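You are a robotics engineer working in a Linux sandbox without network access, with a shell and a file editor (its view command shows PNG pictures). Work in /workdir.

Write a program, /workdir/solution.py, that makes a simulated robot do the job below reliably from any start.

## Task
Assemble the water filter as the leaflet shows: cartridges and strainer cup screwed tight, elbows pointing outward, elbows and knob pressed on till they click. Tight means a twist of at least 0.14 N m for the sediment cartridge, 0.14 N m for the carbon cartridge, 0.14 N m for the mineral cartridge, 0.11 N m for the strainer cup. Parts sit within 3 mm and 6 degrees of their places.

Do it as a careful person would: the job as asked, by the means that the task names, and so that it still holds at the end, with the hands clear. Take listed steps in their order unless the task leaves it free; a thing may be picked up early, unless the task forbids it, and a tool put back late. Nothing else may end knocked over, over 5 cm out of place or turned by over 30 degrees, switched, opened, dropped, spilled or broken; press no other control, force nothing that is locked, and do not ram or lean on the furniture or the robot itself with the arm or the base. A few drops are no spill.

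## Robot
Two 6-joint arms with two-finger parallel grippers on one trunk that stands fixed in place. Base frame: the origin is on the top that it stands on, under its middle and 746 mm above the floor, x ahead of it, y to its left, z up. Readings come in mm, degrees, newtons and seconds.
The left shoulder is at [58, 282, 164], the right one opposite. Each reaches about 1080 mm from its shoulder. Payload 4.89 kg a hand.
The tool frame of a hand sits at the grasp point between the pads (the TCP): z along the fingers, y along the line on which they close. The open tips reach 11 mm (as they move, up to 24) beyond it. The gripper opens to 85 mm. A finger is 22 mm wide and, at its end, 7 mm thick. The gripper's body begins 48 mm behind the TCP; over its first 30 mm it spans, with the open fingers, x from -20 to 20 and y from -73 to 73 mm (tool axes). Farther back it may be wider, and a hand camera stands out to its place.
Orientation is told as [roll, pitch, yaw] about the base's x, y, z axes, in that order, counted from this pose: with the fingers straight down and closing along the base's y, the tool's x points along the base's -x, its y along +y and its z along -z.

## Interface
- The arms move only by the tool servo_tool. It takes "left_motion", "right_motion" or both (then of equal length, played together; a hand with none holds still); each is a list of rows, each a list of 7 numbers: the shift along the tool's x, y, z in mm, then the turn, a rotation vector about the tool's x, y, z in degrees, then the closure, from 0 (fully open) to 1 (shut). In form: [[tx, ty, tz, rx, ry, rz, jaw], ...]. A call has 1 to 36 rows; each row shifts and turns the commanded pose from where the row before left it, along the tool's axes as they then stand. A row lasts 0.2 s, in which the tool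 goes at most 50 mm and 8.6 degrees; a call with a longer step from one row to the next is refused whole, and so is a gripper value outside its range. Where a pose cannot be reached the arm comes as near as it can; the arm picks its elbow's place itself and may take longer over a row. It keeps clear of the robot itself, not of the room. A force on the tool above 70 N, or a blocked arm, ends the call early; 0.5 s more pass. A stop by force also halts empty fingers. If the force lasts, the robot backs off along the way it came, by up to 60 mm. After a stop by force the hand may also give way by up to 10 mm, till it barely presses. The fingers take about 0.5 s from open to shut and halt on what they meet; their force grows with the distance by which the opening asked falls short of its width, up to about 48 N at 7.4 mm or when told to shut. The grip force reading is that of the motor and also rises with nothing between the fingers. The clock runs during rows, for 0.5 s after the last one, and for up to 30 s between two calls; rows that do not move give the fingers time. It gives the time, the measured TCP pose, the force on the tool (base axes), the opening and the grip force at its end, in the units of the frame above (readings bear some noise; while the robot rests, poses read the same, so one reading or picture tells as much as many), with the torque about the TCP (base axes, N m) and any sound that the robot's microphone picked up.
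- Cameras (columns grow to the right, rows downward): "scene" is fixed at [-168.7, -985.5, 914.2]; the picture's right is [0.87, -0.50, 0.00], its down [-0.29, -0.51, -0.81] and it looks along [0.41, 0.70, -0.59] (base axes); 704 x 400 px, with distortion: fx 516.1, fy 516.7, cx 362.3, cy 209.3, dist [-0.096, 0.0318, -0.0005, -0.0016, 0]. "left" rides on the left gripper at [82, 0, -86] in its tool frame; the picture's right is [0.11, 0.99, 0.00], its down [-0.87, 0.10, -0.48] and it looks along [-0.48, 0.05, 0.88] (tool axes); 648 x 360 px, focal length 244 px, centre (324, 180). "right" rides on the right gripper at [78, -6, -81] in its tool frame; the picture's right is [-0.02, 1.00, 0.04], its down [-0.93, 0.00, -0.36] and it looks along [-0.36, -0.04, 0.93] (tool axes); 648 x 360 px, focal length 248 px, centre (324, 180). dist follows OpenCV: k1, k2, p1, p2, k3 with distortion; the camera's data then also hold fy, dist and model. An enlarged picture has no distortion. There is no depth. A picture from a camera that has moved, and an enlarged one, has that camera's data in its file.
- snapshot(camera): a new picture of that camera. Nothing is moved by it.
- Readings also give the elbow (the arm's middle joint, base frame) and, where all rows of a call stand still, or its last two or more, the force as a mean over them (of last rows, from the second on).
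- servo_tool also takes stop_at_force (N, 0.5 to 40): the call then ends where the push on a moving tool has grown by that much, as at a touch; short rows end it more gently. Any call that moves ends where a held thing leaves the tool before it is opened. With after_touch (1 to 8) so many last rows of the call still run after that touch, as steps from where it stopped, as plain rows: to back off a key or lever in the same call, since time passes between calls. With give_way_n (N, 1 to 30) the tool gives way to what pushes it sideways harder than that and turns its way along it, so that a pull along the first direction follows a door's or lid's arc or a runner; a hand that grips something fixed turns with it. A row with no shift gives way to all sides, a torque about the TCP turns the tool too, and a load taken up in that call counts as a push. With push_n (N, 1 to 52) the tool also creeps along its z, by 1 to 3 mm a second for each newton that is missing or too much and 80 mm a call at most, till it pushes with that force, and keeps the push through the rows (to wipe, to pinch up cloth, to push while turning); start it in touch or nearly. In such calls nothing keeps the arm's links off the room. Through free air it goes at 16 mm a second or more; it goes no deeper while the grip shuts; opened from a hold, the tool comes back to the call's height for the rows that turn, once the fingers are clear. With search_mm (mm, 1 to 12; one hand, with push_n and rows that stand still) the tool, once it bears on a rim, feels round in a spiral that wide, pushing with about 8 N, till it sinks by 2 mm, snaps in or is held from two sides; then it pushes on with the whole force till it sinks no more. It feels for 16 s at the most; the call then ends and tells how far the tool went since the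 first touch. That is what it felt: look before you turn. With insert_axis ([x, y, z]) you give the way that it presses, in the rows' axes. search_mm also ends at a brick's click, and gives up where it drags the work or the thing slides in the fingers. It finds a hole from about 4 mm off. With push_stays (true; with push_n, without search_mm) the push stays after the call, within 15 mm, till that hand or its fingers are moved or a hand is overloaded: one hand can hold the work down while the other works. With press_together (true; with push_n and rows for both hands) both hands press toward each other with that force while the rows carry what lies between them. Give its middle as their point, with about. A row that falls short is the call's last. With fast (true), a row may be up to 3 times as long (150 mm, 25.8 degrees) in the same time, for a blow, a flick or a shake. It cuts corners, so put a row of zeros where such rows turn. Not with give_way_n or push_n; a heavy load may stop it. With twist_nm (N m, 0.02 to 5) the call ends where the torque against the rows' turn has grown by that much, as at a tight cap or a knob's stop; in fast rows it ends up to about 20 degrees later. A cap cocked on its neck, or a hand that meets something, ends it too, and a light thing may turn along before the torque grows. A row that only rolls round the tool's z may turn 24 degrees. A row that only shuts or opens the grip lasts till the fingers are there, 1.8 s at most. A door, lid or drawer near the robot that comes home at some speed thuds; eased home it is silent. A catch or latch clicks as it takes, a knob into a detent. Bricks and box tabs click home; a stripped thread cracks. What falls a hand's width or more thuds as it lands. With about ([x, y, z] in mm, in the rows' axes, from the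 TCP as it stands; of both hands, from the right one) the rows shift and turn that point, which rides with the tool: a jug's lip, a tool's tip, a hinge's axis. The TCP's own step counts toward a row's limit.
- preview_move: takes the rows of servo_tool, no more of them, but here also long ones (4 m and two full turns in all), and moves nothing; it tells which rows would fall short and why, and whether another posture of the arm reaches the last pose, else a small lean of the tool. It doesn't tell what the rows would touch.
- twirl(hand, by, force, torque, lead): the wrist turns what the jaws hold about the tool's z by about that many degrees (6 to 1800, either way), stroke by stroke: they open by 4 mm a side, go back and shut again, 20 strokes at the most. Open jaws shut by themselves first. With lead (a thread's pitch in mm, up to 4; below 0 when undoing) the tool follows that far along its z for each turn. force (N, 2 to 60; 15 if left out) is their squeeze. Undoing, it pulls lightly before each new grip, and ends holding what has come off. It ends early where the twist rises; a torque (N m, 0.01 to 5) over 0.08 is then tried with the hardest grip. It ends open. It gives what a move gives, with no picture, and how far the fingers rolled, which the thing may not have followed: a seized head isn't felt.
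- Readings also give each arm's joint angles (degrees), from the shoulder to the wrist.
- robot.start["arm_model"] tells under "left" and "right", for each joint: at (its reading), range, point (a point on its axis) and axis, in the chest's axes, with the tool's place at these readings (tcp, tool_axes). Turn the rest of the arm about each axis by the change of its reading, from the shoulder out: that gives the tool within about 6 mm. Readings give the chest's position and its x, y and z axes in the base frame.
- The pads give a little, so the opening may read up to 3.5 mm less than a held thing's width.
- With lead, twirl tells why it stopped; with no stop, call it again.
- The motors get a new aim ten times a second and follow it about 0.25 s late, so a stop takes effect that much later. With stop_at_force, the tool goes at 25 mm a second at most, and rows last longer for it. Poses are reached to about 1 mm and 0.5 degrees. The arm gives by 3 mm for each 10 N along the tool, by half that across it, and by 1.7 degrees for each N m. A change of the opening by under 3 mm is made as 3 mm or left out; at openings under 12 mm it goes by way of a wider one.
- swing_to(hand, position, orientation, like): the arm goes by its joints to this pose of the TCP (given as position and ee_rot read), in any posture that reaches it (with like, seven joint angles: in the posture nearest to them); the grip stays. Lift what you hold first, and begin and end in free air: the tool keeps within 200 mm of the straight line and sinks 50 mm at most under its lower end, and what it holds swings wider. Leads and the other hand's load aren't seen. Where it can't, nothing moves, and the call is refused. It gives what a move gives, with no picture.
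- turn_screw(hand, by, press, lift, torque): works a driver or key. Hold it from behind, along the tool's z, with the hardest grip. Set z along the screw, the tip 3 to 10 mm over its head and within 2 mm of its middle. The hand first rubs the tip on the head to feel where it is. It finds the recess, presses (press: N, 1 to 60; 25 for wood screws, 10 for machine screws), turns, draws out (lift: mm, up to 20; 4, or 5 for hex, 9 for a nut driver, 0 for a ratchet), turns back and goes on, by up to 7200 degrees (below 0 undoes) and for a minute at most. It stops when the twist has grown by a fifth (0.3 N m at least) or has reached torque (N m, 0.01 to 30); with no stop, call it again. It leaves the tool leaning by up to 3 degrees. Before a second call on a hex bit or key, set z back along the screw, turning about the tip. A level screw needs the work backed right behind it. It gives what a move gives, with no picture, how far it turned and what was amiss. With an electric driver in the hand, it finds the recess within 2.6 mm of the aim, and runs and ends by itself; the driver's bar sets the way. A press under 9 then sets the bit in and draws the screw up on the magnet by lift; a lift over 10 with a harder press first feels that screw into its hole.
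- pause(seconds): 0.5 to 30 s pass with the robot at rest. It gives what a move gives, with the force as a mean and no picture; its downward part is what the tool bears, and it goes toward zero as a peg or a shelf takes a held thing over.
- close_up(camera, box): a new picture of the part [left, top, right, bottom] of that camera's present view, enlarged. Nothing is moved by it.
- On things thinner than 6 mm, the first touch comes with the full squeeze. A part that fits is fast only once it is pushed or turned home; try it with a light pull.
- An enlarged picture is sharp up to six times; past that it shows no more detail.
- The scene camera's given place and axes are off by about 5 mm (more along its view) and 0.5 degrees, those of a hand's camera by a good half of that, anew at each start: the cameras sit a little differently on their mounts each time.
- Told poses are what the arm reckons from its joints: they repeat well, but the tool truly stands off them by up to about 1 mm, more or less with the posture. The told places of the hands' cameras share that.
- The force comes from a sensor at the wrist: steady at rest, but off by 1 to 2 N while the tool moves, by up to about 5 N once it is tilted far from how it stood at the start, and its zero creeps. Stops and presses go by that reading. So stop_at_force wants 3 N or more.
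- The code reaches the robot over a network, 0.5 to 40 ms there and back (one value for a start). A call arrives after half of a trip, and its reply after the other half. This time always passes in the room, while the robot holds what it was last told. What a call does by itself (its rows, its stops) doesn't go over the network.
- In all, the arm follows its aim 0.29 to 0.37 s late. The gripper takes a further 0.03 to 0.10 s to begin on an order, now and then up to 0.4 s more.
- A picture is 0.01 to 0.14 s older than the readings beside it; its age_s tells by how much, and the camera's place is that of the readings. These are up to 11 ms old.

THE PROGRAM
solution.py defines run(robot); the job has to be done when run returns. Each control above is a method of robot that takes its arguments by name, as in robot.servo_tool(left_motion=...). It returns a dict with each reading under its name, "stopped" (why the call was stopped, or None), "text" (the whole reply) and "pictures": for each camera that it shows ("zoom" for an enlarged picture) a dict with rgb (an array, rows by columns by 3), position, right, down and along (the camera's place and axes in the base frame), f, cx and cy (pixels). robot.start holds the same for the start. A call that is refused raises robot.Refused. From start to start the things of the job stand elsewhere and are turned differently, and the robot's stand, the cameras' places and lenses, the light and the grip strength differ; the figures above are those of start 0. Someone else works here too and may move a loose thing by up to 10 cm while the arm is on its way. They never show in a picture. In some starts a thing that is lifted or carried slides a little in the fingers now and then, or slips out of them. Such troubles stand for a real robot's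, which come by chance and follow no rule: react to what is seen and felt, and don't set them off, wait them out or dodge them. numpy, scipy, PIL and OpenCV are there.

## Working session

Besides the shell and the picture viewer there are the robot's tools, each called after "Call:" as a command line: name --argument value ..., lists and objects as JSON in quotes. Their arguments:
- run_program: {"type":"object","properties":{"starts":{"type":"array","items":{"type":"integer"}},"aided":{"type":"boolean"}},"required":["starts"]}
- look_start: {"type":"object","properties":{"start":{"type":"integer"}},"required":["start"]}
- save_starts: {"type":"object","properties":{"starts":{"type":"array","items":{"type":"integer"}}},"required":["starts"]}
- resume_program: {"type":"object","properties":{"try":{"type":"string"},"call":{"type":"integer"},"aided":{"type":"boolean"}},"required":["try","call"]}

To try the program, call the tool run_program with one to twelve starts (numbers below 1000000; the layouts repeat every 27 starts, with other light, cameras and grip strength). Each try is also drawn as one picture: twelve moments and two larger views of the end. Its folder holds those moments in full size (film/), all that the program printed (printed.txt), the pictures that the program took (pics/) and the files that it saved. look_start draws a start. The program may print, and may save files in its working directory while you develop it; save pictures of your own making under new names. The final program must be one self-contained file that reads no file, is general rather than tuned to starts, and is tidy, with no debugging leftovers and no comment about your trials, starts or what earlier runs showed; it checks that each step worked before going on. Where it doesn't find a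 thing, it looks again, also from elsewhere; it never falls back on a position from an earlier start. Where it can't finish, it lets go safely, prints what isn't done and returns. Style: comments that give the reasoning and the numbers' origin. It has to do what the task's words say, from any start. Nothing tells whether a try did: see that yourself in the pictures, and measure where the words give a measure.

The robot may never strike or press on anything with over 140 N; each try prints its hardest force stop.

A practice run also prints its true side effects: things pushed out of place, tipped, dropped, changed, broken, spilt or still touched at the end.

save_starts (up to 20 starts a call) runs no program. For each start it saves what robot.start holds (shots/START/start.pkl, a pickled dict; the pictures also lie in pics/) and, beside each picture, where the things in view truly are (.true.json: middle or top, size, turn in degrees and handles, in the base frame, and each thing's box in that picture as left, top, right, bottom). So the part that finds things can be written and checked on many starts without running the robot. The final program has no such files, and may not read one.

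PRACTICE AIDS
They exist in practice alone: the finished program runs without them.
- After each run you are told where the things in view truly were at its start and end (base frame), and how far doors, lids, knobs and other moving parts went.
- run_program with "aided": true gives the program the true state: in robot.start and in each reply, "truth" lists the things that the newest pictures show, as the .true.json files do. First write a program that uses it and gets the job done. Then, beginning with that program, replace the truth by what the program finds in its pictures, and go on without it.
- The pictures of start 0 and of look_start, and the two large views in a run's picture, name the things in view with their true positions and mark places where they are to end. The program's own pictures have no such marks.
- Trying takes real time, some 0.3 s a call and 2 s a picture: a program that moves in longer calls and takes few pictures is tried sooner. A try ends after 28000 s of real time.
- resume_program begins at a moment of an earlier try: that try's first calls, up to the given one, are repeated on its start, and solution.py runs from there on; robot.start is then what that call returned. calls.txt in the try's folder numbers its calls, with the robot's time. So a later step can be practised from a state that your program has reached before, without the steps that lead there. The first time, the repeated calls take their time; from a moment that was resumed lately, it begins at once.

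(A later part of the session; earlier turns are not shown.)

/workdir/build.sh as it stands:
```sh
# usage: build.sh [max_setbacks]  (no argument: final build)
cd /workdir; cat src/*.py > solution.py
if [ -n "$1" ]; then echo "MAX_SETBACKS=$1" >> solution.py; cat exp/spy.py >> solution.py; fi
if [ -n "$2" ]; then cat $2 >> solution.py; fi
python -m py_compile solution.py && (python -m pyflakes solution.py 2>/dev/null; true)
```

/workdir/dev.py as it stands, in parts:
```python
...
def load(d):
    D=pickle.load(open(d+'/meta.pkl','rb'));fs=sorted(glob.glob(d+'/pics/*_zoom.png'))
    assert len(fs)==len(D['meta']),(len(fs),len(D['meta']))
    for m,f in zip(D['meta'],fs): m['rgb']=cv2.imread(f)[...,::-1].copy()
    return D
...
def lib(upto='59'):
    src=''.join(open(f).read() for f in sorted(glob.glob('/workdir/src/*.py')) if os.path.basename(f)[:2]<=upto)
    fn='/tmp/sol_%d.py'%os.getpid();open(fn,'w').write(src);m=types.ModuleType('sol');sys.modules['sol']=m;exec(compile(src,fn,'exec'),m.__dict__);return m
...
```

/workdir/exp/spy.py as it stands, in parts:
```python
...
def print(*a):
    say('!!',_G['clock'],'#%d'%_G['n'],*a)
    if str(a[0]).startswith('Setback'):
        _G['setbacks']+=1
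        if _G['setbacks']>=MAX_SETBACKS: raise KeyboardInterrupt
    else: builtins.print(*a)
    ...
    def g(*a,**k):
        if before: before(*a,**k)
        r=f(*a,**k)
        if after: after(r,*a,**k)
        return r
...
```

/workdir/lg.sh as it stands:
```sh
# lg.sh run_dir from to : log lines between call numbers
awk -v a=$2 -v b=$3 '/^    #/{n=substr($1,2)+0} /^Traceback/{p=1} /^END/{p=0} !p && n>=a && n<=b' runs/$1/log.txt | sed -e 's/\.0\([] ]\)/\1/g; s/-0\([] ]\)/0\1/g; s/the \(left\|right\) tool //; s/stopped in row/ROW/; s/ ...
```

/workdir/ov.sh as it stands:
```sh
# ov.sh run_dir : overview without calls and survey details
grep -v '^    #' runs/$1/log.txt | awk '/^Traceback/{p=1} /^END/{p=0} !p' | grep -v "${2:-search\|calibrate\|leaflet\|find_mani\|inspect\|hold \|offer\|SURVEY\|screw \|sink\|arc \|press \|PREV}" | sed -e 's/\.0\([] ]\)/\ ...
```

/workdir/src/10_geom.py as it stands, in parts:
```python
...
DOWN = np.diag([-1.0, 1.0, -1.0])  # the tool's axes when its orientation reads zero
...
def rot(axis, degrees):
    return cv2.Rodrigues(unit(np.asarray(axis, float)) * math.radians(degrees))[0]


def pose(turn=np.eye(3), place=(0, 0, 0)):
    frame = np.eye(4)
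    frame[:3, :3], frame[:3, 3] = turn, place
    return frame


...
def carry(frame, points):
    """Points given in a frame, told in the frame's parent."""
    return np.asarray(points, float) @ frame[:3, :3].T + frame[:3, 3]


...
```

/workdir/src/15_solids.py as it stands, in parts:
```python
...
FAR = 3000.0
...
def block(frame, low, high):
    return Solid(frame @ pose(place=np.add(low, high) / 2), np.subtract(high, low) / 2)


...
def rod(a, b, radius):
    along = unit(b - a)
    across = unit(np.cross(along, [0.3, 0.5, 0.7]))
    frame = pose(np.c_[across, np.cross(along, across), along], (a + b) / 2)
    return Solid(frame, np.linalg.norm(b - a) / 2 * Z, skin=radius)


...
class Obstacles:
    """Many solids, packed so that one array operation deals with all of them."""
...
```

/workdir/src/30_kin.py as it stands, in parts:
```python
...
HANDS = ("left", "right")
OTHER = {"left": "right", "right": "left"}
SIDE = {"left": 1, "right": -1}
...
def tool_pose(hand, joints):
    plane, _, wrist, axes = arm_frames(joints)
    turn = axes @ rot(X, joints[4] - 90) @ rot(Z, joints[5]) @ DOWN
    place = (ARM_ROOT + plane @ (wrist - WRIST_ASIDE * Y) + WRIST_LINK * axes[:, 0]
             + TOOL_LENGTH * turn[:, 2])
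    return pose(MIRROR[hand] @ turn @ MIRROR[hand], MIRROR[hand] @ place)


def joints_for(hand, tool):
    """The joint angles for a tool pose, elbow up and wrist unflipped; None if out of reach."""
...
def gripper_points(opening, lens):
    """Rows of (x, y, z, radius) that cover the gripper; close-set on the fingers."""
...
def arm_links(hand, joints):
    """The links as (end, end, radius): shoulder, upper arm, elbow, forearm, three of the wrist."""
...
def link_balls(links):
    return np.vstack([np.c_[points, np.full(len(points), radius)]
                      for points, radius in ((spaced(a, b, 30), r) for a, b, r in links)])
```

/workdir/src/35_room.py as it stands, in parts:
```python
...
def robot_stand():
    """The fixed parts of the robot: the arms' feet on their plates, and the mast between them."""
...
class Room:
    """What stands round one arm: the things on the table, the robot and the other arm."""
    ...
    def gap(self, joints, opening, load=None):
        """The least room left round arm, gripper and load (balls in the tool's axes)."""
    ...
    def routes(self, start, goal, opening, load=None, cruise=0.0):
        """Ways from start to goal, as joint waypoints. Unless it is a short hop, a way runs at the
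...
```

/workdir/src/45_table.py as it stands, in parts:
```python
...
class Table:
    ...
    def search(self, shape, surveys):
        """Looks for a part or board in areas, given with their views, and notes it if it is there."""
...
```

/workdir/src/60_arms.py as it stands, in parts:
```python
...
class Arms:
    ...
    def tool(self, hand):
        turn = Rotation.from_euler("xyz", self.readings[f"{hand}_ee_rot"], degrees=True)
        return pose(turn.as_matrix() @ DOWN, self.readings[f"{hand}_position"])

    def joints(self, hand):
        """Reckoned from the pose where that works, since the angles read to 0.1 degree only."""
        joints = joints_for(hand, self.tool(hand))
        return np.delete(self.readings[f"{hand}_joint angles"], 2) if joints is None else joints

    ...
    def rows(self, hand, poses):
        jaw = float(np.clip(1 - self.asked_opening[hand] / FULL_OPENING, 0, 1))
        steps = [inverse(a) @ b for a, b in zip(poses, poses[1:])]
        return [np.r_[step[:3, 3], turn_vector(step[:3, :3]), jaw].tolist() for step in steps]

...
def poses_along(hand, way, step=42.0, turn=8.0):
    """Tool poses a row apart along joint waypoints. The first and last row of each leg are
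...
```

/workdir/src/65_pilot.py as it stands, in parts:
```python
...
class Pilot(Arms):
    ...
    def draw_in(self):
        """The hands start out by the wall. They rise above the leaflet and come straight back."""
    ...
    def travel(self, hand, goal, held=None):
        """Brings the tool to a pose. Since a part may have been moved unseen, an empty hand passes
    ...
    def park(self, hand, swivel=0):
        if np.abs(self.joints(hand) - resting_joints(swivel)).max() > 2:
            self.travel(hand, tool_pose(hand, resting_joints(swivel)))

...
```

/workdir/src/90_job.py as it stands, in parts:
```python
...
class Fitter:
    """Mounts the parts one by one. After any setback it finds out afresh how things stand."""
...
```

```bash
cd /workdir && cat t12.py; sh lg.sh 014_start12 0 9999 150 | awk '/MOVE.*knob/{p=1} p' | head -40
```

```text
from dev import *
S=lib();from sol import *
lens={h:np.array([80,0,-83.]) for h in HANDS}
for s in range(27):
    tr={}
    for f in glob.glob('shots/%d/pics/*.true.json'%s):
        J=json.load(open(f));J=J['things'] if isinstance(J,dict) else J
        tr.update({t['name']:t for t in J})
    t=tr['filter manifold'];z=t['foot_top_z'][0];T=Table();T.note(Thing(MANIFOLD,pose(rot(Z,t['yaw']),[*t['centre'][:2],z]),t['size'][0]/264))
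    l=tr['water filter leaflet'];R=rot(Z,l['yaw']);T.note(Thing(LEAFLET,pose(R,np.r_[l['centre'][:2],z]-R[:,1]*96),1))
    print('%2d'%s,t['centre'][:2],t['yaw'],round(T.scale(),2),end=' ')
    for p in PARTS:
        th=T.seated(p);out=''
        for h in HANDS:
            room=Room(h,T.obstacles(p),lens,resting_joints())
            G=list(top_grips(th,3))[::1 if p.spout is not None else 2]
            out+='%d'%sum(g.fits_in(room,th.frame) for g in G)+'/'
        print(p.name[:3],out[:-1],end=' ');T.mounted.append(p);T.note(T.things[MANIFOLD])
    print()
MOVE 1056 #615 flow knob left 35 mount slant 0>0 w28.6/40.6
#617 1062 r n21 [216.2 -402.1 539.7] [-60.1 -0.2 34.8] F[1.1 1 -0.6] Mz-0.13 w42.4/0 
#618 1063 l n2 [198.8 496 538.7] [60.2 -0.1 -0.1] F[-1 -2.4 0.6] Mz-0.13 w40.0/0 
#620 1069 l n26 [176.7 -278 190.6] [0 -0.2 74.9] F[0.3 -1.3 0.4] Mz0.02 w40.0/0 
#621 1074 l n12 stop=8 [176.5 -277.6 104.4] [0 -0.1 74.9] F[-0.4 -1.6 1.1] Mz0.00 w40.0/0 
inspect flow [175.6 -276.9 16.9] lean0 ERR[0.6 0.1 -1.1] 0 q0.38 v70
#623 1075 l n3 [176.4 -276.7 93.2] [0 -0.1 74.9] F[0.1 -1.8 1.5] Mz0.02 w40.0/0 
#624 1079 l n16 stop=8 [174.9 -277.1 38.7] [-0.2 0.2 75.3] F[-0.2 -1.5 1] Mz0.01 w40.0/0 
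#625 1080 l n2 [174.9 -277.1 38.7] [-0.2 0.2 75.3] F[-0.4 -1.7 1] Mz0.01 w28.4/57 
#626 1082 l n6 [174.7 -276.7 68.8] [-0.2 0.2 75.3] F[-0.4 -1.2 0.3] Mz-0.01 w28.4/56 
#628 1084 l n8 [276.6 -65.1 109.7] [0.1 0.2 84.5] F[-0.1 -1.9 1.1] Mz0.01 w28.4/57 
#629 1085 l n2 stop=8 [276.5 -65.3 109.7] [0.1 0.2 84.5] F[-0.1 -2 0.9] Mz0.01 w28.4/56 
hold flow [276.6 -64.6 88] lean0.9 ERR[-0.4 0.4 -1] 0.9 d[-0.2 0 -0.1][0 0.9 0] q0.21 v71
inspect_manifold mani [249.7 -18.8 20.2] lean0 ERR[-0.3 -0.8 -0.3] yaw0.4 s0.960/0.962 q0.34 v72
#635 1087 l n3 [276.6 -65.3 105.3] [-0.2 -0.5 85] F[-0.4 -1.6 1.2] Mz0.02 w28.4/56 
#636 1089 l n7 stop=8 [275.8 -65.6 82.8] [-0.1 -0.5 84.5] F[0 -1.3 1.5] Mz0.01 w28.4/57 
#637 1093 l n16 stop=4 [276.1 -65.4 67.5] [-0.1 -0.5 84.5] F[0.3 -1.5 1.5] Mz0.02 w28.4/56 : F
offer above 2 push 0.0
#638 1094 l n3 [276.4 -65.6 67.3] [-0.2 -0.4 84.5] F[-0.7 0.4 8.7] Mz0.03 w28.4/56 
#639 1095 l n3 [276.6 -65.7 67.2] [-0.2 -0.4 84.5] F[-1.8 2.2 16] Mz0.02 w28.4/57 
#640 1096 l n3 [276.8 -65.9 67.1] [-0.2 -0.5 84.5] F[-3.5 4.1 23.9] Mz0.03 w28.4/56 
#641 1098 l n3 [276.8 -65.9 66.9] [-0.2 -0.6 84.5] F[-5.2 6 31.4] Mz0.02 w28.4/57 
#642 1099 l n3 [276.4 -65.3 66] [-0.1 -0.6 84.6] F[-6.1 7.2 37.5] Mz0.07 w28.4/57  heard: snap
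#643 1100 l n3 [276.1 -65.7 64.6] [-0.2 -0.4 84.6] F[-7 7.6 41] Mz0.07 w28.4/57 
#644 1101 l n3 [276.1 -66.1 62.3] [-0.2 -0.4 84.6] F[-7.5 7.4 41.4] Mz0.07 w28.4/57 
#645 1103 l n3 [276.3 -66.5 59.6] [-0.2 -0.6 84.6] F[-7.3 5 42.2] Mz0.09 w28.4/57 
#646 1104 l n3 [276 -67 56.8] [-0.2 -0.7 84.6] F[-7.4 5.2 42.2] Mz0.07 w28.0/57 
#647 1105 l n3 [276.1 -67.1 54] [-0.3 -0.6 84.6] F[-6.6 3 42.8] Mz0.08 w28.0/56 
#648 1106 l n3 [275.8 -67 53.3] [-0.1 -0.3 84.5] F[-0.3 -0.6 1.4] Mz0.03 w28.0/57 : the force on the tool passed its limit at 72 N (the readings are f
#649 1107 l n3 [275.8 -67 53.3] [-0.2 -0.4 84.6] F[-1.3 0.9 8.4] Mz0.02 w28.0/57  stops so far: 1, the hardest at 72 N
#650 1109 l n3 [275.9 -67 53.3] [-0.2 -0.4 84.6] F[-2.9 2.8 16.7] Mz0.03 w28.0/57  stops so far: 1, the hardest at 72 N
#651 1110 l n3 [275.9 -67 53.3] [-0.2 -0.4 84.6] F[-4.1 4.8 24.1] Mz0.03 w28.0/57  stops so far: 1, the hardest at 72 N
#652 1111 l n3 [275.9 -67 53.3] [-0.2 -0.4 84.5] F[-5.4 6.7 32] Mz0.03 w28.0/56  stops so far: 1, the hardest at 72 N
#653 1112 l n3 [275.9 -67 53.3] [-0.3 -0.4 84.6] F[-7 8.2 39.3] Mz0.03 w28.0/57  stops so far: 1, the hardest at 72 N
#654 1113 l n3 [275.6 -67 53.3] [-0.2 -0.2 84.6] F[-1 -0.5 1.8] Mz0.01 w28.0/57 : the force on the tool passed its limit at 70 N (the readings are fro
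#655 1114 l n3 [275.6 -67 53.3] [-0.2 -0.3 84.6] F[-1.7 0.8 8.9] Mz0.00 w28.0/57  stops so far: 2, the hardest at 72 N
#656 1116 l n3 [275.6 -67 53.3] [-0.2 -0.3 84.6] F[-3.3 3 16.6] Mz0.02 w28.0/56  stops so far: 2, the hardest at 72 N
#657 1117 l n3 [275.6 -67 53.3] [-0.2 -0.3 84.6] F[-4.7 5.1 24.2] Mz0.00 w28.0/56  stops so far: 2, the hardest at 72 N
#658 1118 l n3 [275.6 -67 53.3] [-0.1 -0.4 84.6] F[-5.4 6.2 32.1] Mz0.07 w28.0/57  stops so far: 2, the hardest at 72 N
#659 1120 l n3 [275.6 -67.1 53.3] [-0.2 -0.4 84.6] F[-7.3 7.8 39.9] Mz0.05 w28.0/56  stops so far: 2, the hardest at 72 N
```

```bash
cd /workdir && ls shots | tr '\n' ' '; ls shots/1 shots/1/pics; python -c "
import json,glob
for f in sorted(glob.glob('shots/1/pics/*.true.json')):
    d=json.load(open(f)); d=d if isinstance(d,list) else d.get('things',d)
    print(f)
    for t in d: print('  ',{k:v for k,v in t.items() if k not in('box',)})
" | cut -c1-230 | head -20
```

```text
0 1 10 11 12 13 14 15 16 17 18 19 2 20 21 22 23 24 25 26 27 28 3 4 5 54 6 7 8 9 shots/1:
pics
start.pkl

shots/1/pics:
000_left.json
000_left.png
000_left.true.json
000_right.json
000_right.png
000_right.true.json
000_scene.json
000_scene.png
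000_scene.true.json
shots/1/pics/000_left.true.json
   {'name': 'filter manifold', 'centre': [212.0, -68.0, 25.0], 'size': [282.0, 154.0, 53.0], 'yaw': 178.0, 'tilt': 0, 'foot_top_z': [-1.0, 52.0]}
   {'name': 'mesh strainer', 'centre': [291.0, -269.0, 25.0], 'size': [15.0, 15.0, 34.0], 'yaw': -180.0, 'tilt': 0, 'foot_top_z': [8.0, 42.0]}
   {'name': 'sediment cartridge', 'centre': [228.0, 225.0, 67.0], 'size': [51.0, 51.0, 118.0], 'yaw': 131.0, 'tilt': 0, 'foot_top_z': [8.0, 126.0]}
   {'name': 'carbon cartridge', 'centre': [330.0, 246.0, 34.0], 'size': [51.0, 51.0, 118.0], 'yaw': -116.0, 'tilt': 90, 'foot_top_z': [7.0, 60.0]}
   {'name': 'mineral cartridge', 'centre': [151.0, 177.0, 33.0], 'size': [51.0, 51.0, 118.0], 'yaw': 153.0, 'tilt': 89, 'foot_top_z': [3.0, 64.0]}
   {'name': 'strainer cup', 'centre': [259.0, -217.0, 26.0], 'size': [36.0, 36.0, 45.0], 'yaw': -165.0, 'tilt': 92, 'foot_top_z': [7.0, 45.0]}
   {'name': 'red elbow', 'centre': [163.0, -205.0, 19.0], 'size': [36.0, 25.0, 41.0], 'yaw': -153.0, 'tilt': 94, 'foot_top_z': [3.0, 35.0]}
   {'name': 'blue elbow', 'centre': [363.0, -279.0, 10.0], 'size': [36.0, 25.0, 41.0], 'yaw': 148.0, 'tilt': 94, 'foot_top_z': [-6.0, 26.0]}
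   {'name': 'flow knob', 'centre': [160.0, -327.0, 22.0], 'size': [32.0, 32.0, 28.0], 'yaw': 80.0, 'tilt': 0, 'foot_top_z': [8.0, 36.0]}
   {'name': 'water filter leaflet', 'centre': [524.0, 0.0, 131.0], 'size': [420.0, 193.0, 265.0], 'yaw': -96.0, 'tilt': 0, 'foot_top_z': [-1.0, 264.0]}
   {'name': 'fittings board', 'centre': [224.0, -255.0, 8.0], 'size': [160.0, 224.0, 18.0], 'yaw': -84.0, 'tilt': 0, 'foot_top_z': [-1.0, 17.0]}
shots/1/pics/000_right.true.json
   {'name': 'filter manifold', 'centre': [212.0, -68.0, 25.0], 'size': [282.0, 154.0, 53.0], 'yaw': 178.0, 'tilt': 0, 'foot_top_z': [-1.0, 52.0]}
   {'name': 'mesh strainer', 'centre': [291.0, -269.0, 25.0], 'size': [15.0, 15.0, 34.0], 'yaw': -180.0, 'tilt': 0, 'foot_top_z': [8.0, 42.0]}
   {'name': 'sediment cartridge', 'centre': [228.0, 225.0, 67.0], 'size': [51.0, 51.0, 118.0], 'yaw': 131.0, 'tilt': 0, 'foot_top_z': [8.0, 126.0]}
   {'name': 'carbon cartridge', 'centre': [330.0, 246.0, 34.0], 'size': [51.0, 51.0, 118.0], 'yaw': -116.0, 'tilt': 90, 'foot_top_z': [7.0, 60.0]}
   {'name': 'mineral cartridge', 'centre': [151.0, 177.0, 33.0], 'size': [51.0, 51.0, 118.0], 'yaw': 153.0, 'tilt': 89, 'foot_top_z': [3.0, 64.0]}
   {'name': 'strainer cup', 'centre': [259.0, -217.0, 26.0], 'size': [36.0, 36.0, 45.0], 'yaw': -165.0, 'tilt': 92, 'foot_top_z': [7.0, 45.0]}
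   {'name': 'red elbow', 'centre': [163.0, -205.0, 19.0], 'size': [36.0, 25.0, 41.0], 'yaw': -153.0, 'tilt': 94, 'foot_top_z': [3.0, 35.0]}
```

```bash
cd /workdir && export OMP_NUM_THREADS=1 OPENBLAS_NUM_THREADS=1; cp -r src old/src_v3; python t12.py | cut -c1-140
```

```text
 0 [309.0, -2.0] -70.0 1.04 sed 0/0 car 0/0 min 0/0 mes 0/0 str 0/0 red 0/0 blu 0/0 flo 0/0 
 1 [212.0, -68.0] 178.0 1.07 sed 0/0 car 0/0 min 0/0 mes 0/0 str 0/0 red 0/0 blu 0/0 flo 0/0 
 2 [250.0, 117.0] 3.0 0.99 sed 0/0 car 0/0 min 0/0 mes 0/0 str 0/0 red 0/0 blu 0/0 flo 0/0 
 3 [290.0, 2.0] 81.0 1.0 sed 0/0 car 0/0 min 0/0 mes 0/0 str 0/0 red 0/0 blu 0/0 flo 0/0 
 4 [279.0, 88.0] 85.0 0.99 sed 0/0 car 0/0 min 0/0 mes 0/0 str 0/0 red 0/0 blu 0/0 flo 0/0 
 5 [327.0, 51.0] -7.0 0.97 sed 0/0 car 0/0 min 0/0 mes 0/0 str 0/0 red 0/0 blu 0/0 flo 0/0 
 6 [310.0, -25.0] -12.0 1.06 sed 0/0 car 0/0 min 0/0 mes 0/0 str 0/0 red 0/0 blu 0/0 flo 0/0 
 7 [288.0, 72.0] 75.0 1.05 sed 0/0 car 0/0 min 0/0 mes 0/0 str 0/0 red 0/0 blu 0/0 flo 0/0 
 8 [275.0, 138.0] 180.0 0.98 sed 0/0 car 0/0 min 0/0 mes 0/0 str 0/0 red 0/0 blu 0/0 flo 0/0 
 9 [294.0, 21.0] 177.0 0.97 sed 0/0 car 0/0 min 0/0 mes 0/0 str 0/0 red 0/0 blu 0/0 flo 0/0 
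10 [282.0, 137.0] 177.0 0.93 sed 0/0 car 0/0 min 0/0 mes 0/0 str 0/0 red 0/0 blu 0/0 flo 0/0 
11 [241.0, -5.0] -173.0 1.03 sed 0/0 car 0/0 min 0/0 mes 0/0 str 0/0 red 0/0 blu 0/0 flo 0/0 
12 [251.0, -28.0] -14.0 0.96 sed 0/0 car 0/0 min 0/0 mes 0/0 str 0/0 red 0/0 blu 0/0 flo 0/0 
13 [289.0, -14.0] -101.0 0.97 sed 0/0 car 0/0 min 0/0 mes 0/0 str 0/0 red 0/0 blu 0/0 flo 0/0 
14 [337.0, 28.0] 5.0 1.02 sed 0/0 car 0/0 min 0/0 mes 0/0 str 0/0 red 0/0 blu 0/0 flo 0/0 
15 [316.0, -1.0] 157.0 1.04 sed 0/0 car 0/0 min 0/0 mes 0/0 str 0/0 red 0/0 blu 0/0 flo 0/0 
16 [221.0, -27.0] -29.0 0.94 sed 0/0 car 0/0 min 0/0 mes 0/0 str 0/0 red 0/0 blu 0/0 flo 0/0 
17 [252.0, 28.0] -180.0 0.92 sed 0/0 car 0/0 min 0/0 mes 0/0 str 0/0 red 0/0 blu 0/0 flo 0/0 
18 [387.0, 41.0] -90.0 0.97 sed 0/0 car 0/0 min 0/0 mes 0/0 str 0/0 red 0/0 blu 0/0 flo 0/0 
19 [319.0, 153.0] -88.0 1.0 sed 0/0 car 0/0 min 0/0 mes 0/0 str 0/0 red 0/0 blu 0/0 flo 0/0 
20 [304.0, -64.0] 0.0 1.02 sed 0/0 car 0/0 min 0/0 mes 0/0 str 0/0 red 0/0 blu 0/0 flo 0/0 
21 [271.0, 31.0] 154.0 0.98 sed 0/0 car 0/0 min 0/0 mes 0/0 str 0/0 red 0/0 blu 0/0 flo 0/0 
22 [302.0, 6.0] 7.0 1.02 sed 0/0 car 0/0 min 0/0 mes 0/0 str 0/0 red 0/0 blu 0/0 flo 0/0 
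23 [289.0, 56.0] 154.0 0.92 sed 0/0 car 0/0 min 0/0 mes 0/0 str 0/0 red 0/0 blu 0/0 flo 0/0 
24 [299.0, 83.0] -84.0 1.01 sed 0/0 car 0/0 min 0/0 mes 0/0 str 0/0 red 0/0 blu 0/0 flo 0/0 
25 [340.0, 46.0] 2.0 1.03 sed 0/0 car 0/0 min 0/0 mes 0/0 str 0/0 red 0/0 blu 0/0 flo 0/0 
26 [327.0, 29.0] 167.0 1.02 sed 0/0 car 0/0 min 0/0 mes 0/0 str 0/0 red 0/0 blu 0/0 flo 0/0 
```

```bash
cd /workdir && grep -h PREVIEW runs/014_*/log.txt | cut -c1-200 | sed 's/[0-9]\+/N/g' | sort | uniq -c | sort -rn | head -5; grep -c PREVIEW runs/014_*/log.txt; grep -m2 -B3 PREVIEW runs/014_start3/log.txt | cut -c1-220
```

```text
     12     PREVIEW right hand would fall short: row N, N, N (row N: the arm would meet the robot's body; short by N.N mm and N.N degrees; no clear posture reaches the last pose from here; it does with t
      7     PREVIEW right hand would fall short: row N, N, N, N, N (row N: the arm would meet the robot's body; short by N.N mm and N.N degrees; no clear posture reaches the last pose from here; it doe
      7     PREVIEW left hand would fall short: row N (row N: the arm would meet the robot's body; short by N.N mm and N.N degrees; no clear posture reaches the last pose from here; it does with the tool t
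      4     PREVIEW right hand would fall short: row N, N, N, N (row N: the arm would meet the robot's body; short by N.N mm and N.N degrees; no clear posture reaches the last pose from here; it does wi
      3     PREVIEW right hand would fall short: row N, N, N, N, N, N (row N: the arm would meet the robot's body; short by N.N mm and N.N degrees; no clear posture reaches the last pose from here; it 
runs/014_start0/log.txt:8
runs/014_start12/log.txt:0
runs/014_start3/log.txt:32
runs/014_start4/log.txt:0
  search fitt [217.3 -221.3 3.8] lean0.0 ERR[0.3 0.7 0.3] yaw0.3 s0.997/0.568 q-0.04,0.35 v46
MOVE 600 #358 carbon cartridge right 0 mount slant 0>0 w48.9/60.9
    #359 631 r n2 [317.4 -281.6 346.1] [-1.1 16.5 -80.6] F[0.1 0.1 0.0] Mz0.00 w60.8/0 
    PREVIEW right hand would fall short: row 26, 27 (row 26: the arm would meet the robot's body; short by 4.0 mm and 4.0 degrees; no clear posture reaches the last pose from here; it does with the tool turned by
    PREVIEW right hand would fall short: row 26, 27, 28, 29, 30, 31 (row 26: the arm would meet the robot's body; short by 3.0 mm and 3.0 degrees; no clear posture reaches the last pose from here; it does with th
```

```bash
cd /workdir && export OMP_NUM_THREADS=1 OPENBLAS_NUM_THREADS=1; sed -i 's/T=Table();T.note/T=Table();T.surveyed=True;T.note/' t12.py; python t12.py | awk '{bad=0; for(i=7;i<=NF;i+=2) if($i=="0/0"||$i=="0/1"||$i=="1/0")bad=1; if(bad)print}' | cut -c1-140
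cat > exp/probe2.py <<'E'

def run(robot):
    import re
    f=Fitter(robot);p=f.pilot;p.draw_in()
    for h in HANDS:p.park(h)
    out=[];R=np.random.default_rng(int(robot.start['left_position'][0]*10))
    for h in HANDS:
        p.travel(h,pose(DOWN,(400,SIDE[h]*200,300)))
        room=Room(h,[block(pose(),(-FAR,-FAR,-FAR),(FAR,FAR,-5))],p.lenses,p.joints(OTHER[h]));q0=p.joints(h);n=0;t0=time.time()
        while time.time()-t0<200:
            sl=R.uniform(0,70)*(R.random()<.5)
            T=pose(rot(rot(Z,R.uniform(0,360))@X,sl)@rot(Z,R.uniform(0,360))@DOWN,(R.uniform(60,520),SIDE[h]*R.uniform(-400,560),R.uniform(20,260)))
            q=joints_for(h,T);g=room.gap(q,85)
            if g<-12 or (g>28 and R.random()<.8): continue
            way=next(room.routes(q0,q,85,None,0),None)
            if way is None: continue
            poses=poses_along(h,way);picks=np.unique(np.linspace(0,len(poses)-1,36).round().astype(int));P=[poses[i] for i in picks]
            try: txt=robot.preview_move(**{h+'_motion':p.rows(h,[p.tool(h)]+P)})['text']
            except robot.Refused: continue
            out.append((h,P,txt if 'fall short' in txt else '',p.joints(OTHER[h]),p.lenses))
        p.park(h)
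    pickle.dump(out,open('probe.pkl','wb'));builtins.print(len(out),sum(bool(o[2]) for o in out))
E
sh build.sh 3 exp/probe2.py
```

```text
 1 [212.0, -68.0] 178.0 1.07 sed 12/11 car 11/12 min 10/11 mes 1/1 str 1/1 red 1/1 blu 0/0 flo 1/1 
11 [241.0, -5.0] -173.0 1.03 sed 12/11 car 11/12 min 12/12 mes 2/2 str 2/2 red 2/2 blu 0/0 flo 1/1 
16 [221.0, -27.0] -29.0 0.94 sed 11/11 car 12/12 min 12/12 mes 2/1 str 2/1 red 0/0 blu 2/2 flo 2/2 
```

Call:
run_program --starts '[0,2]' --aided true

```text
start 0: the program ran to its end; ended at 270 s after 1469 calls; force stops 0; side effects: none; picture: runs/015_start0/film.png
truly, at the start (base frame, mm): filter manifold middle [309.0, -2.0, 20.0], turned -70.0 degrees; mesh strainer middle [475.0, -176.0, 11.0], turned 179.0 degrees; sediment cartridge middle [324.0, 240.0, 28.0], turned 23.0 degrees; carbon cartridge middle [422.0, 214.0, 28.0], turned -57.0 degrees; mineral cartridge middle [220.0, 213.0, 61.0], turned -12.0 degrees; strainer cup middle [299.0, -188.0, 21.0], turned 100.0 degrees; red elbow middle [465.0, -276.0, 5.0], turned -78.0 degrees; blue elbow middle [396.0, -221.0, 14.0], turned 94.0 degrees; flow knob middle [247.0, -242.0, 17.0], turned 75.0 degrees; water filter leaflet middle [591.0, 4.0, 127.0], turned -86.0 degrees; cartridge board middle [305.0, 219.0, 3.0], turned -86.0 degrees
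truly, at the end (base frame, mm): filter manifold middle [309.0, -2.0, 20.0], turned -70.0 degrees; mesh strainer middle [475.0, -176.0, 11.0], turned 179.0 degrees; sediment cartridge middle [324.0, 240.0, 28.0], turned 23.0 degrees; carbon cartridge middle [422.0, 214.0, 28.0], turned -57.0 degrees; mineral cartridge middle [220.0, 213.0, 61.0], turned -12.0 degrees; strainer cup middle [299.0, -188.0, 21.0], turned 100.0 degrees; red elbow middle [465.0, -276.0, 5.0], turned -78.0 degrees; blue elbow middle [396.0, -221.0, 14.0], turned 94.0 degrees; flow knob middle [247.0, -242.0, 17.0], turned 75.0 degrees
1453 41

start 2: the program ran to its end; ended at 269 s after 1614 calls; force stops 0; side effects: none; picture: runs/015_start2/film.png
truly, at the start (base frame, mm): filter manifold middle [250.0, 117.0, 22.0], turned 3.0 degrees; mesh strainer middle [295.0, -39.0, 22.0], turned -8.0 degrees; sediment cartridge middle [259.0, 354.0, 60.0], turned 87.0 degrees; carbon cartridge middle [410.0, 252.0, 20.0], turned -51.0 degrees; mineral cartridge middle [179.0, 290.0, 27.0], turned -43.0 degrees; strainer cup middle [368.0, -37.0, 22.0], turned -62.0 degrees; red elbow middle [448.0, -101.0, 7.0], turned 82.0 degrees; blue elbow middle [421.0, -177.0, 7.0], turned -122.0 degrees; flow knob middle [287.0, -172.0, 19.0], turned 26.0 degrees; water filter leaflet middle [571.0, 147.0, 129.0], turned -83.0 degrees; fittings board middle [303.0, -104.0, 5.0], turned -78.0 degrees; cartridge board middle [259.0, 354.0, 5.0], turned -90.0 degrees
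truly, at the end (base frame, mm): filter manifold middle [250.0, 117.0, 22.0], turned 3.0 degrees; mesh strainer middle [295.0, -39.0, 22.0], turned -8.0 degrees; sediment cartridge middle [259.0, 354.0, 60.0], turned 87.0 degrees; carbon cartridge middle [410.0, 252.0, 20.0], turned -51.0 degrees; mineral cartridge middle [179.0, 290.0, 27.0], turned -43.0 degrees; strainer cup middle [368.0, -37.0, 22.0], turned -62.0 degrees; red elbow middle [448.0, -101.0, 7.0], turned 82.0 degrees; blue elbow middle [421.0, -177.0, 7.0], turned -122.0 degrees; flow knob middle [287.0, -172.0, 19.0], turned 26.0 degrees
1598 54
```

```bash
cd /workdir && export OMP_NUM_THREADS=1 OPENBLAS_NUM_THREADS=1; cat > t14.py <<'E'
from dev import *
import re
S=lib();from sol import *
D=sum([pickle.load(open('runs/015_start%d/probe.pkl'%s,'rb')) for s in(0,2)],[])
names='sh up el fo w1 w2 w3'.split()
def parts(h,q,qo,lens):
    L=arm_links(h,q);T=tool_pose(h,q);G=gripper_points(85,lens[h]);G=np.c_[carry(T,G[:,:3]),G[:,3]]
    B={names[i]:link_balls([L[i]]) for i in range(1,7)};B['cam']=G[G[:,3]==6];B['gr']=G[G[:,3]!=6]
    st=robot_stand();O={'mast':Obstacles(st[:4]),'feet':Obstacles(st[4:]),'other':Obstacles([rod(*l) for l in arm_links(OTHER[h],qo)])}
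    O.update({'o'+names[i]:Obstacles([rod(*L[i])]) for i in range(4)})
    r={}
    for a,b in B.items():
        for c,o in O.items():
            if c[1:] in names and a in names and (names.index(a)<4 or c in('oel','ofo')) or (a,c)==('up','feet'): continue
            r[a,c]=o.gap(b,200)
    return r
rows=[]
for h,P,txt,qo,lens in D:
    if not txt: continue
    k=int(re.search(r'row (\d+)',txt)[1])-1;q=joints_for(h,P[k])
    room=Room(h,[block(pose(),(-FAR,-FAR,-FAR),(FAR,FAR,-500))],lens,qo);g=room.gap(q,85)
    r=parts(h,q,qo,lens);rows.append((g,h[0],k,len(P),q.round(),P[k][:3,3].round(),' '.join('%s-%s %.0f'%(*a,b) for a,b in sorted(r.items(),key=lambda t:t[1])[:3]),re.search(r'row \d+: ([^;]*)',txt)[1][-12:]))
rows.sort(key=lambda r:-r[0]);print(sum(r[0]>1.3 for r in rows),len(rows))
for r in rows[:32]: print('%.0f'%r[0],*r[1:])
E
python t14.py | sed 's/\.//g; s/  */ /g'
```

```text
32 95
30 l 14 16 [-45 -54 135 81 90 53] [258 427 236] el-mast -34 up-mast -14 gr-feet 37 robot's body
30 l 17 20 [-45 -54 151 137 83 77] [370 497 240] el-mast -36 up-mast -15 w2-feet 69 robot's body
30 l 18 20 [-52 -54 134 80 90 73] [254 450 243] el-mast -22 up-mast -14 gr-feet 41 robot's body
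30 l 30 32 [ 70 68 26 76 116 -153] [ 315 -351 57] el-mast 4 up-mast 20 w2-feet 37 robot's body
30 r 12 14 [ -46 -52 136 83 90 -125] [ 263 -436 228] el-mast -28 up-mast -11 gr-feet 41 robot's body
29 l 24 30 [-53 -54 135 81 90 130] [254 455 230] el-mast -20 up-mast -12 gr-osh 47 robot's body
24 r 22 25 [ 70 68 25 63 97 -90] [225 323 50] el-mast 5 up-mast 21 gr-feet 31 robot's body
23 l 17 18 [ 71 59 33 73 136 105] [ 350 -320 168] el-mast 2 up-mast 28 gr-ofo 41 robot's body
20 r 9 11 [-50 -55 128 63 90 -66] [ 217 -398 265] el-mast -31 up-mast -22 gr-osh 38 robot's body
20 l 10 11 [-43 -53 143 89 90 9] [262 426 180] el-mast -32 up-mast -10 cam-osh 38 robot's body
20 l 28 31 [ 72 65 27 73 137 -130] [ 348 -346 136] el-mast -12 up-mast 11 w2-feet 22 robot's body
17 r 15 16 [-14 49 155 254 37 15] [ 464 -183 70] w1-feet 27 fo-feet 28 w3-oup 35 robot's body
16 r 12 13 [-73 -55 139 79 55 -14] [ 358 -460 246] el-mast -4 fo-mast 16 cam-osh 62 robot's body
14 r 12 13 [ -70 -55 134 79 90 -100] [ 232 -503 243] el-mast -6 fo-mast 14 gr-feet 42 robot's body
14 l 11 15 [ -72 -55 128 72 90 -121] [225 497 284] el-mast -6 fo-mast 14 gr-feet 49 robot's body
12 r 33 36 [ 76 54 30 25 122 -157] [204 174 263] el-mast -12 up-mast 17 gr-other 34 robot's body
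12 r 15 18 [ -40 -57 142 85 90 -150] [ 248 -403 189] el-mast -34 up-mast -5 gr-feet 25 robot's body
11 l 12 15 [ -70 -55 146 91 90 -152] [235 508 156] el-mast -7 fo-mast 13 gr-osh 29 robot's body
10 r 12 13 [-70 -56 138 82 90 -7] [ 233 -502 217] el-mast -10 fo-mast 10 cam-feet 44 robot's body
9 l 17 18 [ 32 -60 159 122 77 147] [133 152 139] w1-feet 22 fo-feet 24 w2-oup 27 robot's body
9 l 33 36 [ 71 60 25 63 102 -150] [ 225 -327 154] el-mast 2 gr-feet 10 up-mast 28 robot's body
9 l 10 12 [-72 -56 134 66 76 -23] [266 435 231] el-mast -11 fo-mast 9 gr-osh 27 robot's body
8 r 30 32 [ 77 54 31 47 118 -74] [186 247 221] el-mast -17 up-mast 10 gr-feet 14 robot's body
7 l 12 13 [ -67 -45 159 132 64 -116] [366 530 128] w1-feet 11 fo-feet 13 w2-oup 25 robot's body
6 l 17 18 [-58 -44 159 115 90 54] [258 486 61] w1-feet 9 fo-feet 11 gr-osh 24 robot's body
5 l 19 20 [ 24 -42 159 137 71 159] [188 128 122] w1-feet 7 fo-feet 9 w2-oup 23 robot's body
3 r 21 24 [-75 -56 140 83 90 80] [ 224 -517 204] el-mast -5 fo-mast 15 gr-osh 21 robot's body
3 l 12 14 [ 74 23 98 127 147 63] [ 295 -155 230] gr-ofo 21 cam-other 50 w2-mast 69 robot's body
3 l 27 30 [-41 -55 153 98 90 164] [253 411 112] el-mast -33 up-mast -6 gr-osh 21 robot's body
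2 l 21 22 [ -4 -39 159 113 86 -151] [207 280 43] w1-feet 2 fo-feet 4 w2-oup 27 robot's body
2 l 10 13 [ 68 19 104 141 146 72] [ 351 -113 257] gr-ofo 20 cam-ofo 82 w2-mast 91 robot's body
2 l 10 12 [ 50 18 117 121 147 44] [420 100 144] gr-ofo 20 cam-ofo 66 el-mast 165 robot's body
```

```bash
cd /workdir && export OMP_NUM_THREADS=1 OPENBLAS_NUM_THREADS=1; cat > t15.py <<'E'
from dev import *
import re
S=lib();from sol import *
D=sum([pickle.load(open('runs/015_start%d/probe.pkl'%s,'rb')) for s in(0,2)],[])
bad=[];good=[]
for h,P,txt,qo,lens in D:
    k=int(re.search(r'row (\d+)',txt)[1])-1 if txt else len(P)
    for i,p in enumerate(P[:k+1]):
        q=joints_for(h,p)
        if q is None: continue
        B=link_balls(arm_links(h,q)[1:4])
        if Obstacles([rod(110*Z,np.array([-100.,0,820]),42)]).gap(B,100)<50: (bad if i==k else good).append(B)
print(len(bad),len(good));res=[]
for x0 in range(-80,21,10):
  for x1 in range(-260,21,20):
    O=Obstacles([rod(np.array([x0,0,110.]),np.array([x1,0,820.]),42)])
    b=np.array([O.gap(B,100) for B in bad]);g=np.array([O.gap(B,100) for B in good]);t=np.percentile(b,92)
    res.append(((g<t).sum(),x0,x1,np.percentile(b,[0,50,92,100]).round(),g.min().round()))
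for r in sorted(res,key=lambda r:r[0])[:6]:print(r)
E
python t15.py
```

```text
38 1560
(np.int64(550), -60, -160, array([-36.,   2.,  51.,  81.]), np.float64(-32.0))
(np.int64(553), -50, -180, array([-36.,   3.,  54.,  85.]), np.float64(-32.0))
(np.int64(554), -80, -140, array([-37.,   4.,  52.,  80.]), np.float64(-33.0))
(np.int64(557), -70, -160, array([-37.,   5.,  55.,  84.]), np.float64(-33.0))
(np.int64(559), -40, -200, array([-37.,   4.,  57.,  89.]), np.float64(-33.0))
(np.int64(560), -40, -180, array([-36.,  -1.,  51.,  82.]), np.float64(-31.0))
```

View /workdir/shots/1/pics/000_scene.png

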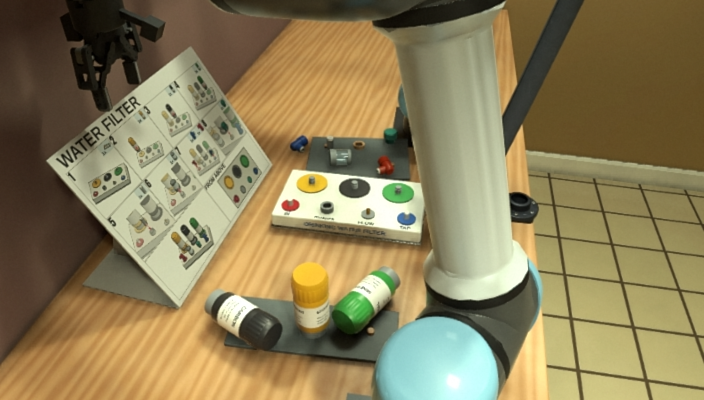

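```bash
cd /workdir && export OMP_NUM_THREADS=1 OPENBLAS_NUM_THREADS=1; sed -i 's/if Obstacles(\[rod(110\*Z,np.array(\[-100.,0,820\]),42)\]).gap(B,100)<50: /if Obstacles([rod(110*Z,np.array([-220.,0,820]),42)]).gap(B,100)<12 and Room(h,[block(pose(),(-FAR,-FAR,-FAR),(FAR,FAR,-500))],lens,qo).gap(q,85)>2: /' t15.py; python t15.py
```

```text
23 148
(np.int64(37), 20, -220, array([-39., -21., -10.,  -9.]), np.float64(-28.0))
(np.int64(38), 20, -200, array([-43., -26., -14., -12.]), np.float64(-32.0))
(np.int64(39), 10, -200, array([-40., -23., -10.,  -7.]), np.float64(-29.0))
(np.int64(39), 20, -180, array([-47., -23., -16., -15.]), np.float64(-37.0))
(np.int64(40), 10, -160, array([-48., -23., -17., -16.]), np.float64(-38.0))
(np.int64(44), 10, -180, array([-45., -25., -13., -12.]), np.float64(-34.0))
```

```bash
cd /workdir && export OMP_NUM_THREADS=1 OPENBLAS_NUM_THREADS=1; sh lg.sh 014_start12 662 9999 130 | head; sh ov.sh 014_start3 | tail -12; sh ov.sh 014_start4 | tail -8
```

```text
#662 1123 l n3 [275 -66.8 53.3] [-0.1 -0.2 84.6] F[-3 2.8 17.6] Mz0.03 w28.0/57  stops so far: 3, the hardest at 72 N
#663 1124 l n3 [275 -66.8 53.3] [-0.1 -0.2 84.6] F[-0.8 -1 4.6] Mz0.02 w28.0/57  stops so far: 3, the hardest at 72 N
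#664 1126 l n2 [275.1 -66.9 51.7] [-0.1 -0.2 84.6] F[-0.1 -1.4 1.3] Mz0.01 w40.4/0  stops so far: 3, the hardest at 72 N
#665 1128 l n8 [275 -67.1 116.2] [-0.1 -0.2 84.6] F[-0.5 -0.9 0.8] Mz0.00 w40.4/0  stops so far: 3, the hardest at 72 N
!! 1127.9 #665 Setback: the flow knob finds no support.
#666 1130 l n7 [275 -67 200.3] [-0.1 -0.2 84.6] F[-0.2 -1.3 0.4] Mz0.00 w40.4/0  stops so far: 3, the hardest at 72 N
SURVEY 1129.9 #666 q v72
!! 1129.9 #666 Setback: the right hand finds no way.
SURVEY 1129.9 #666 q v72
!! 1129.9 #666 Setback: the right hand finds no way.
MOVE 817 #474 mineral left 0 mount 
  seat mine [266.2 91.3 87.8] lean0.1 ERR[0.2 0.3 0.8] 0.1 misfit[0 1.8 0.1] q0.38 v58
MOVE 959 #532 mesh strainer right 0 mount slant 7>0
MOVE 984 #539 mesh strainer right 0 mount 
  seat mesh [316.8 -33.5 45.1] lean1.3 ERR[-0.2 0.5 0.1] 1.3 misfit[0.2 -0.1 1.3] q0.20 v64
MOVE 1010 #565 strainer cup right 0 to [260 -420 -4.7] lean 0 slant 39>52
MOVE 1048 #582 strainer cup left 0 mount 
  seat stra [317 -33.3 50.7] lean1 ERR[-1 -0.3 0.7] 1 misfit[0.3 0.5 1] q0.29 v71
MOVE 1254 #713 red elbow right 0 to [280 -420 -4.7] lean 0 slant 39>52
MOVE 1269 #718 red elbow right 0 to [280 -420 -4.7] lean 0 slant 32>60
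!! 1294.6 #728 Setback: the fingers missed the red elbow.
END 1294.6 real 1273 setbacks 3
MOVE 172 #139 sediment left 0 mount 
  seat sedi [243.7 11.6 89.6] lean0.3 ERR[-0.3 0.6 -0.4] 0.3 misfit[0.1 0.9 0.3] q0.37 v29
MOVE 307 #198 carbon left 0 mount 
  seat carb [250.1 90.7 90.1] lean0.3 ERR[0.1 -0.3 0.1] 0.3 misfit[0.1 1.4 0.3] q0.35 v34
MOVE 423 #255 mineral left 0 to [260 460 -1] lean 0 slant 45>45
!! 434.2 #261 Setback: the mineral is not where it was thought to be.
!! 468.5 #314 Setback: no hand gets at the mineral.
END 536.1 real 797 setbacks 3
```

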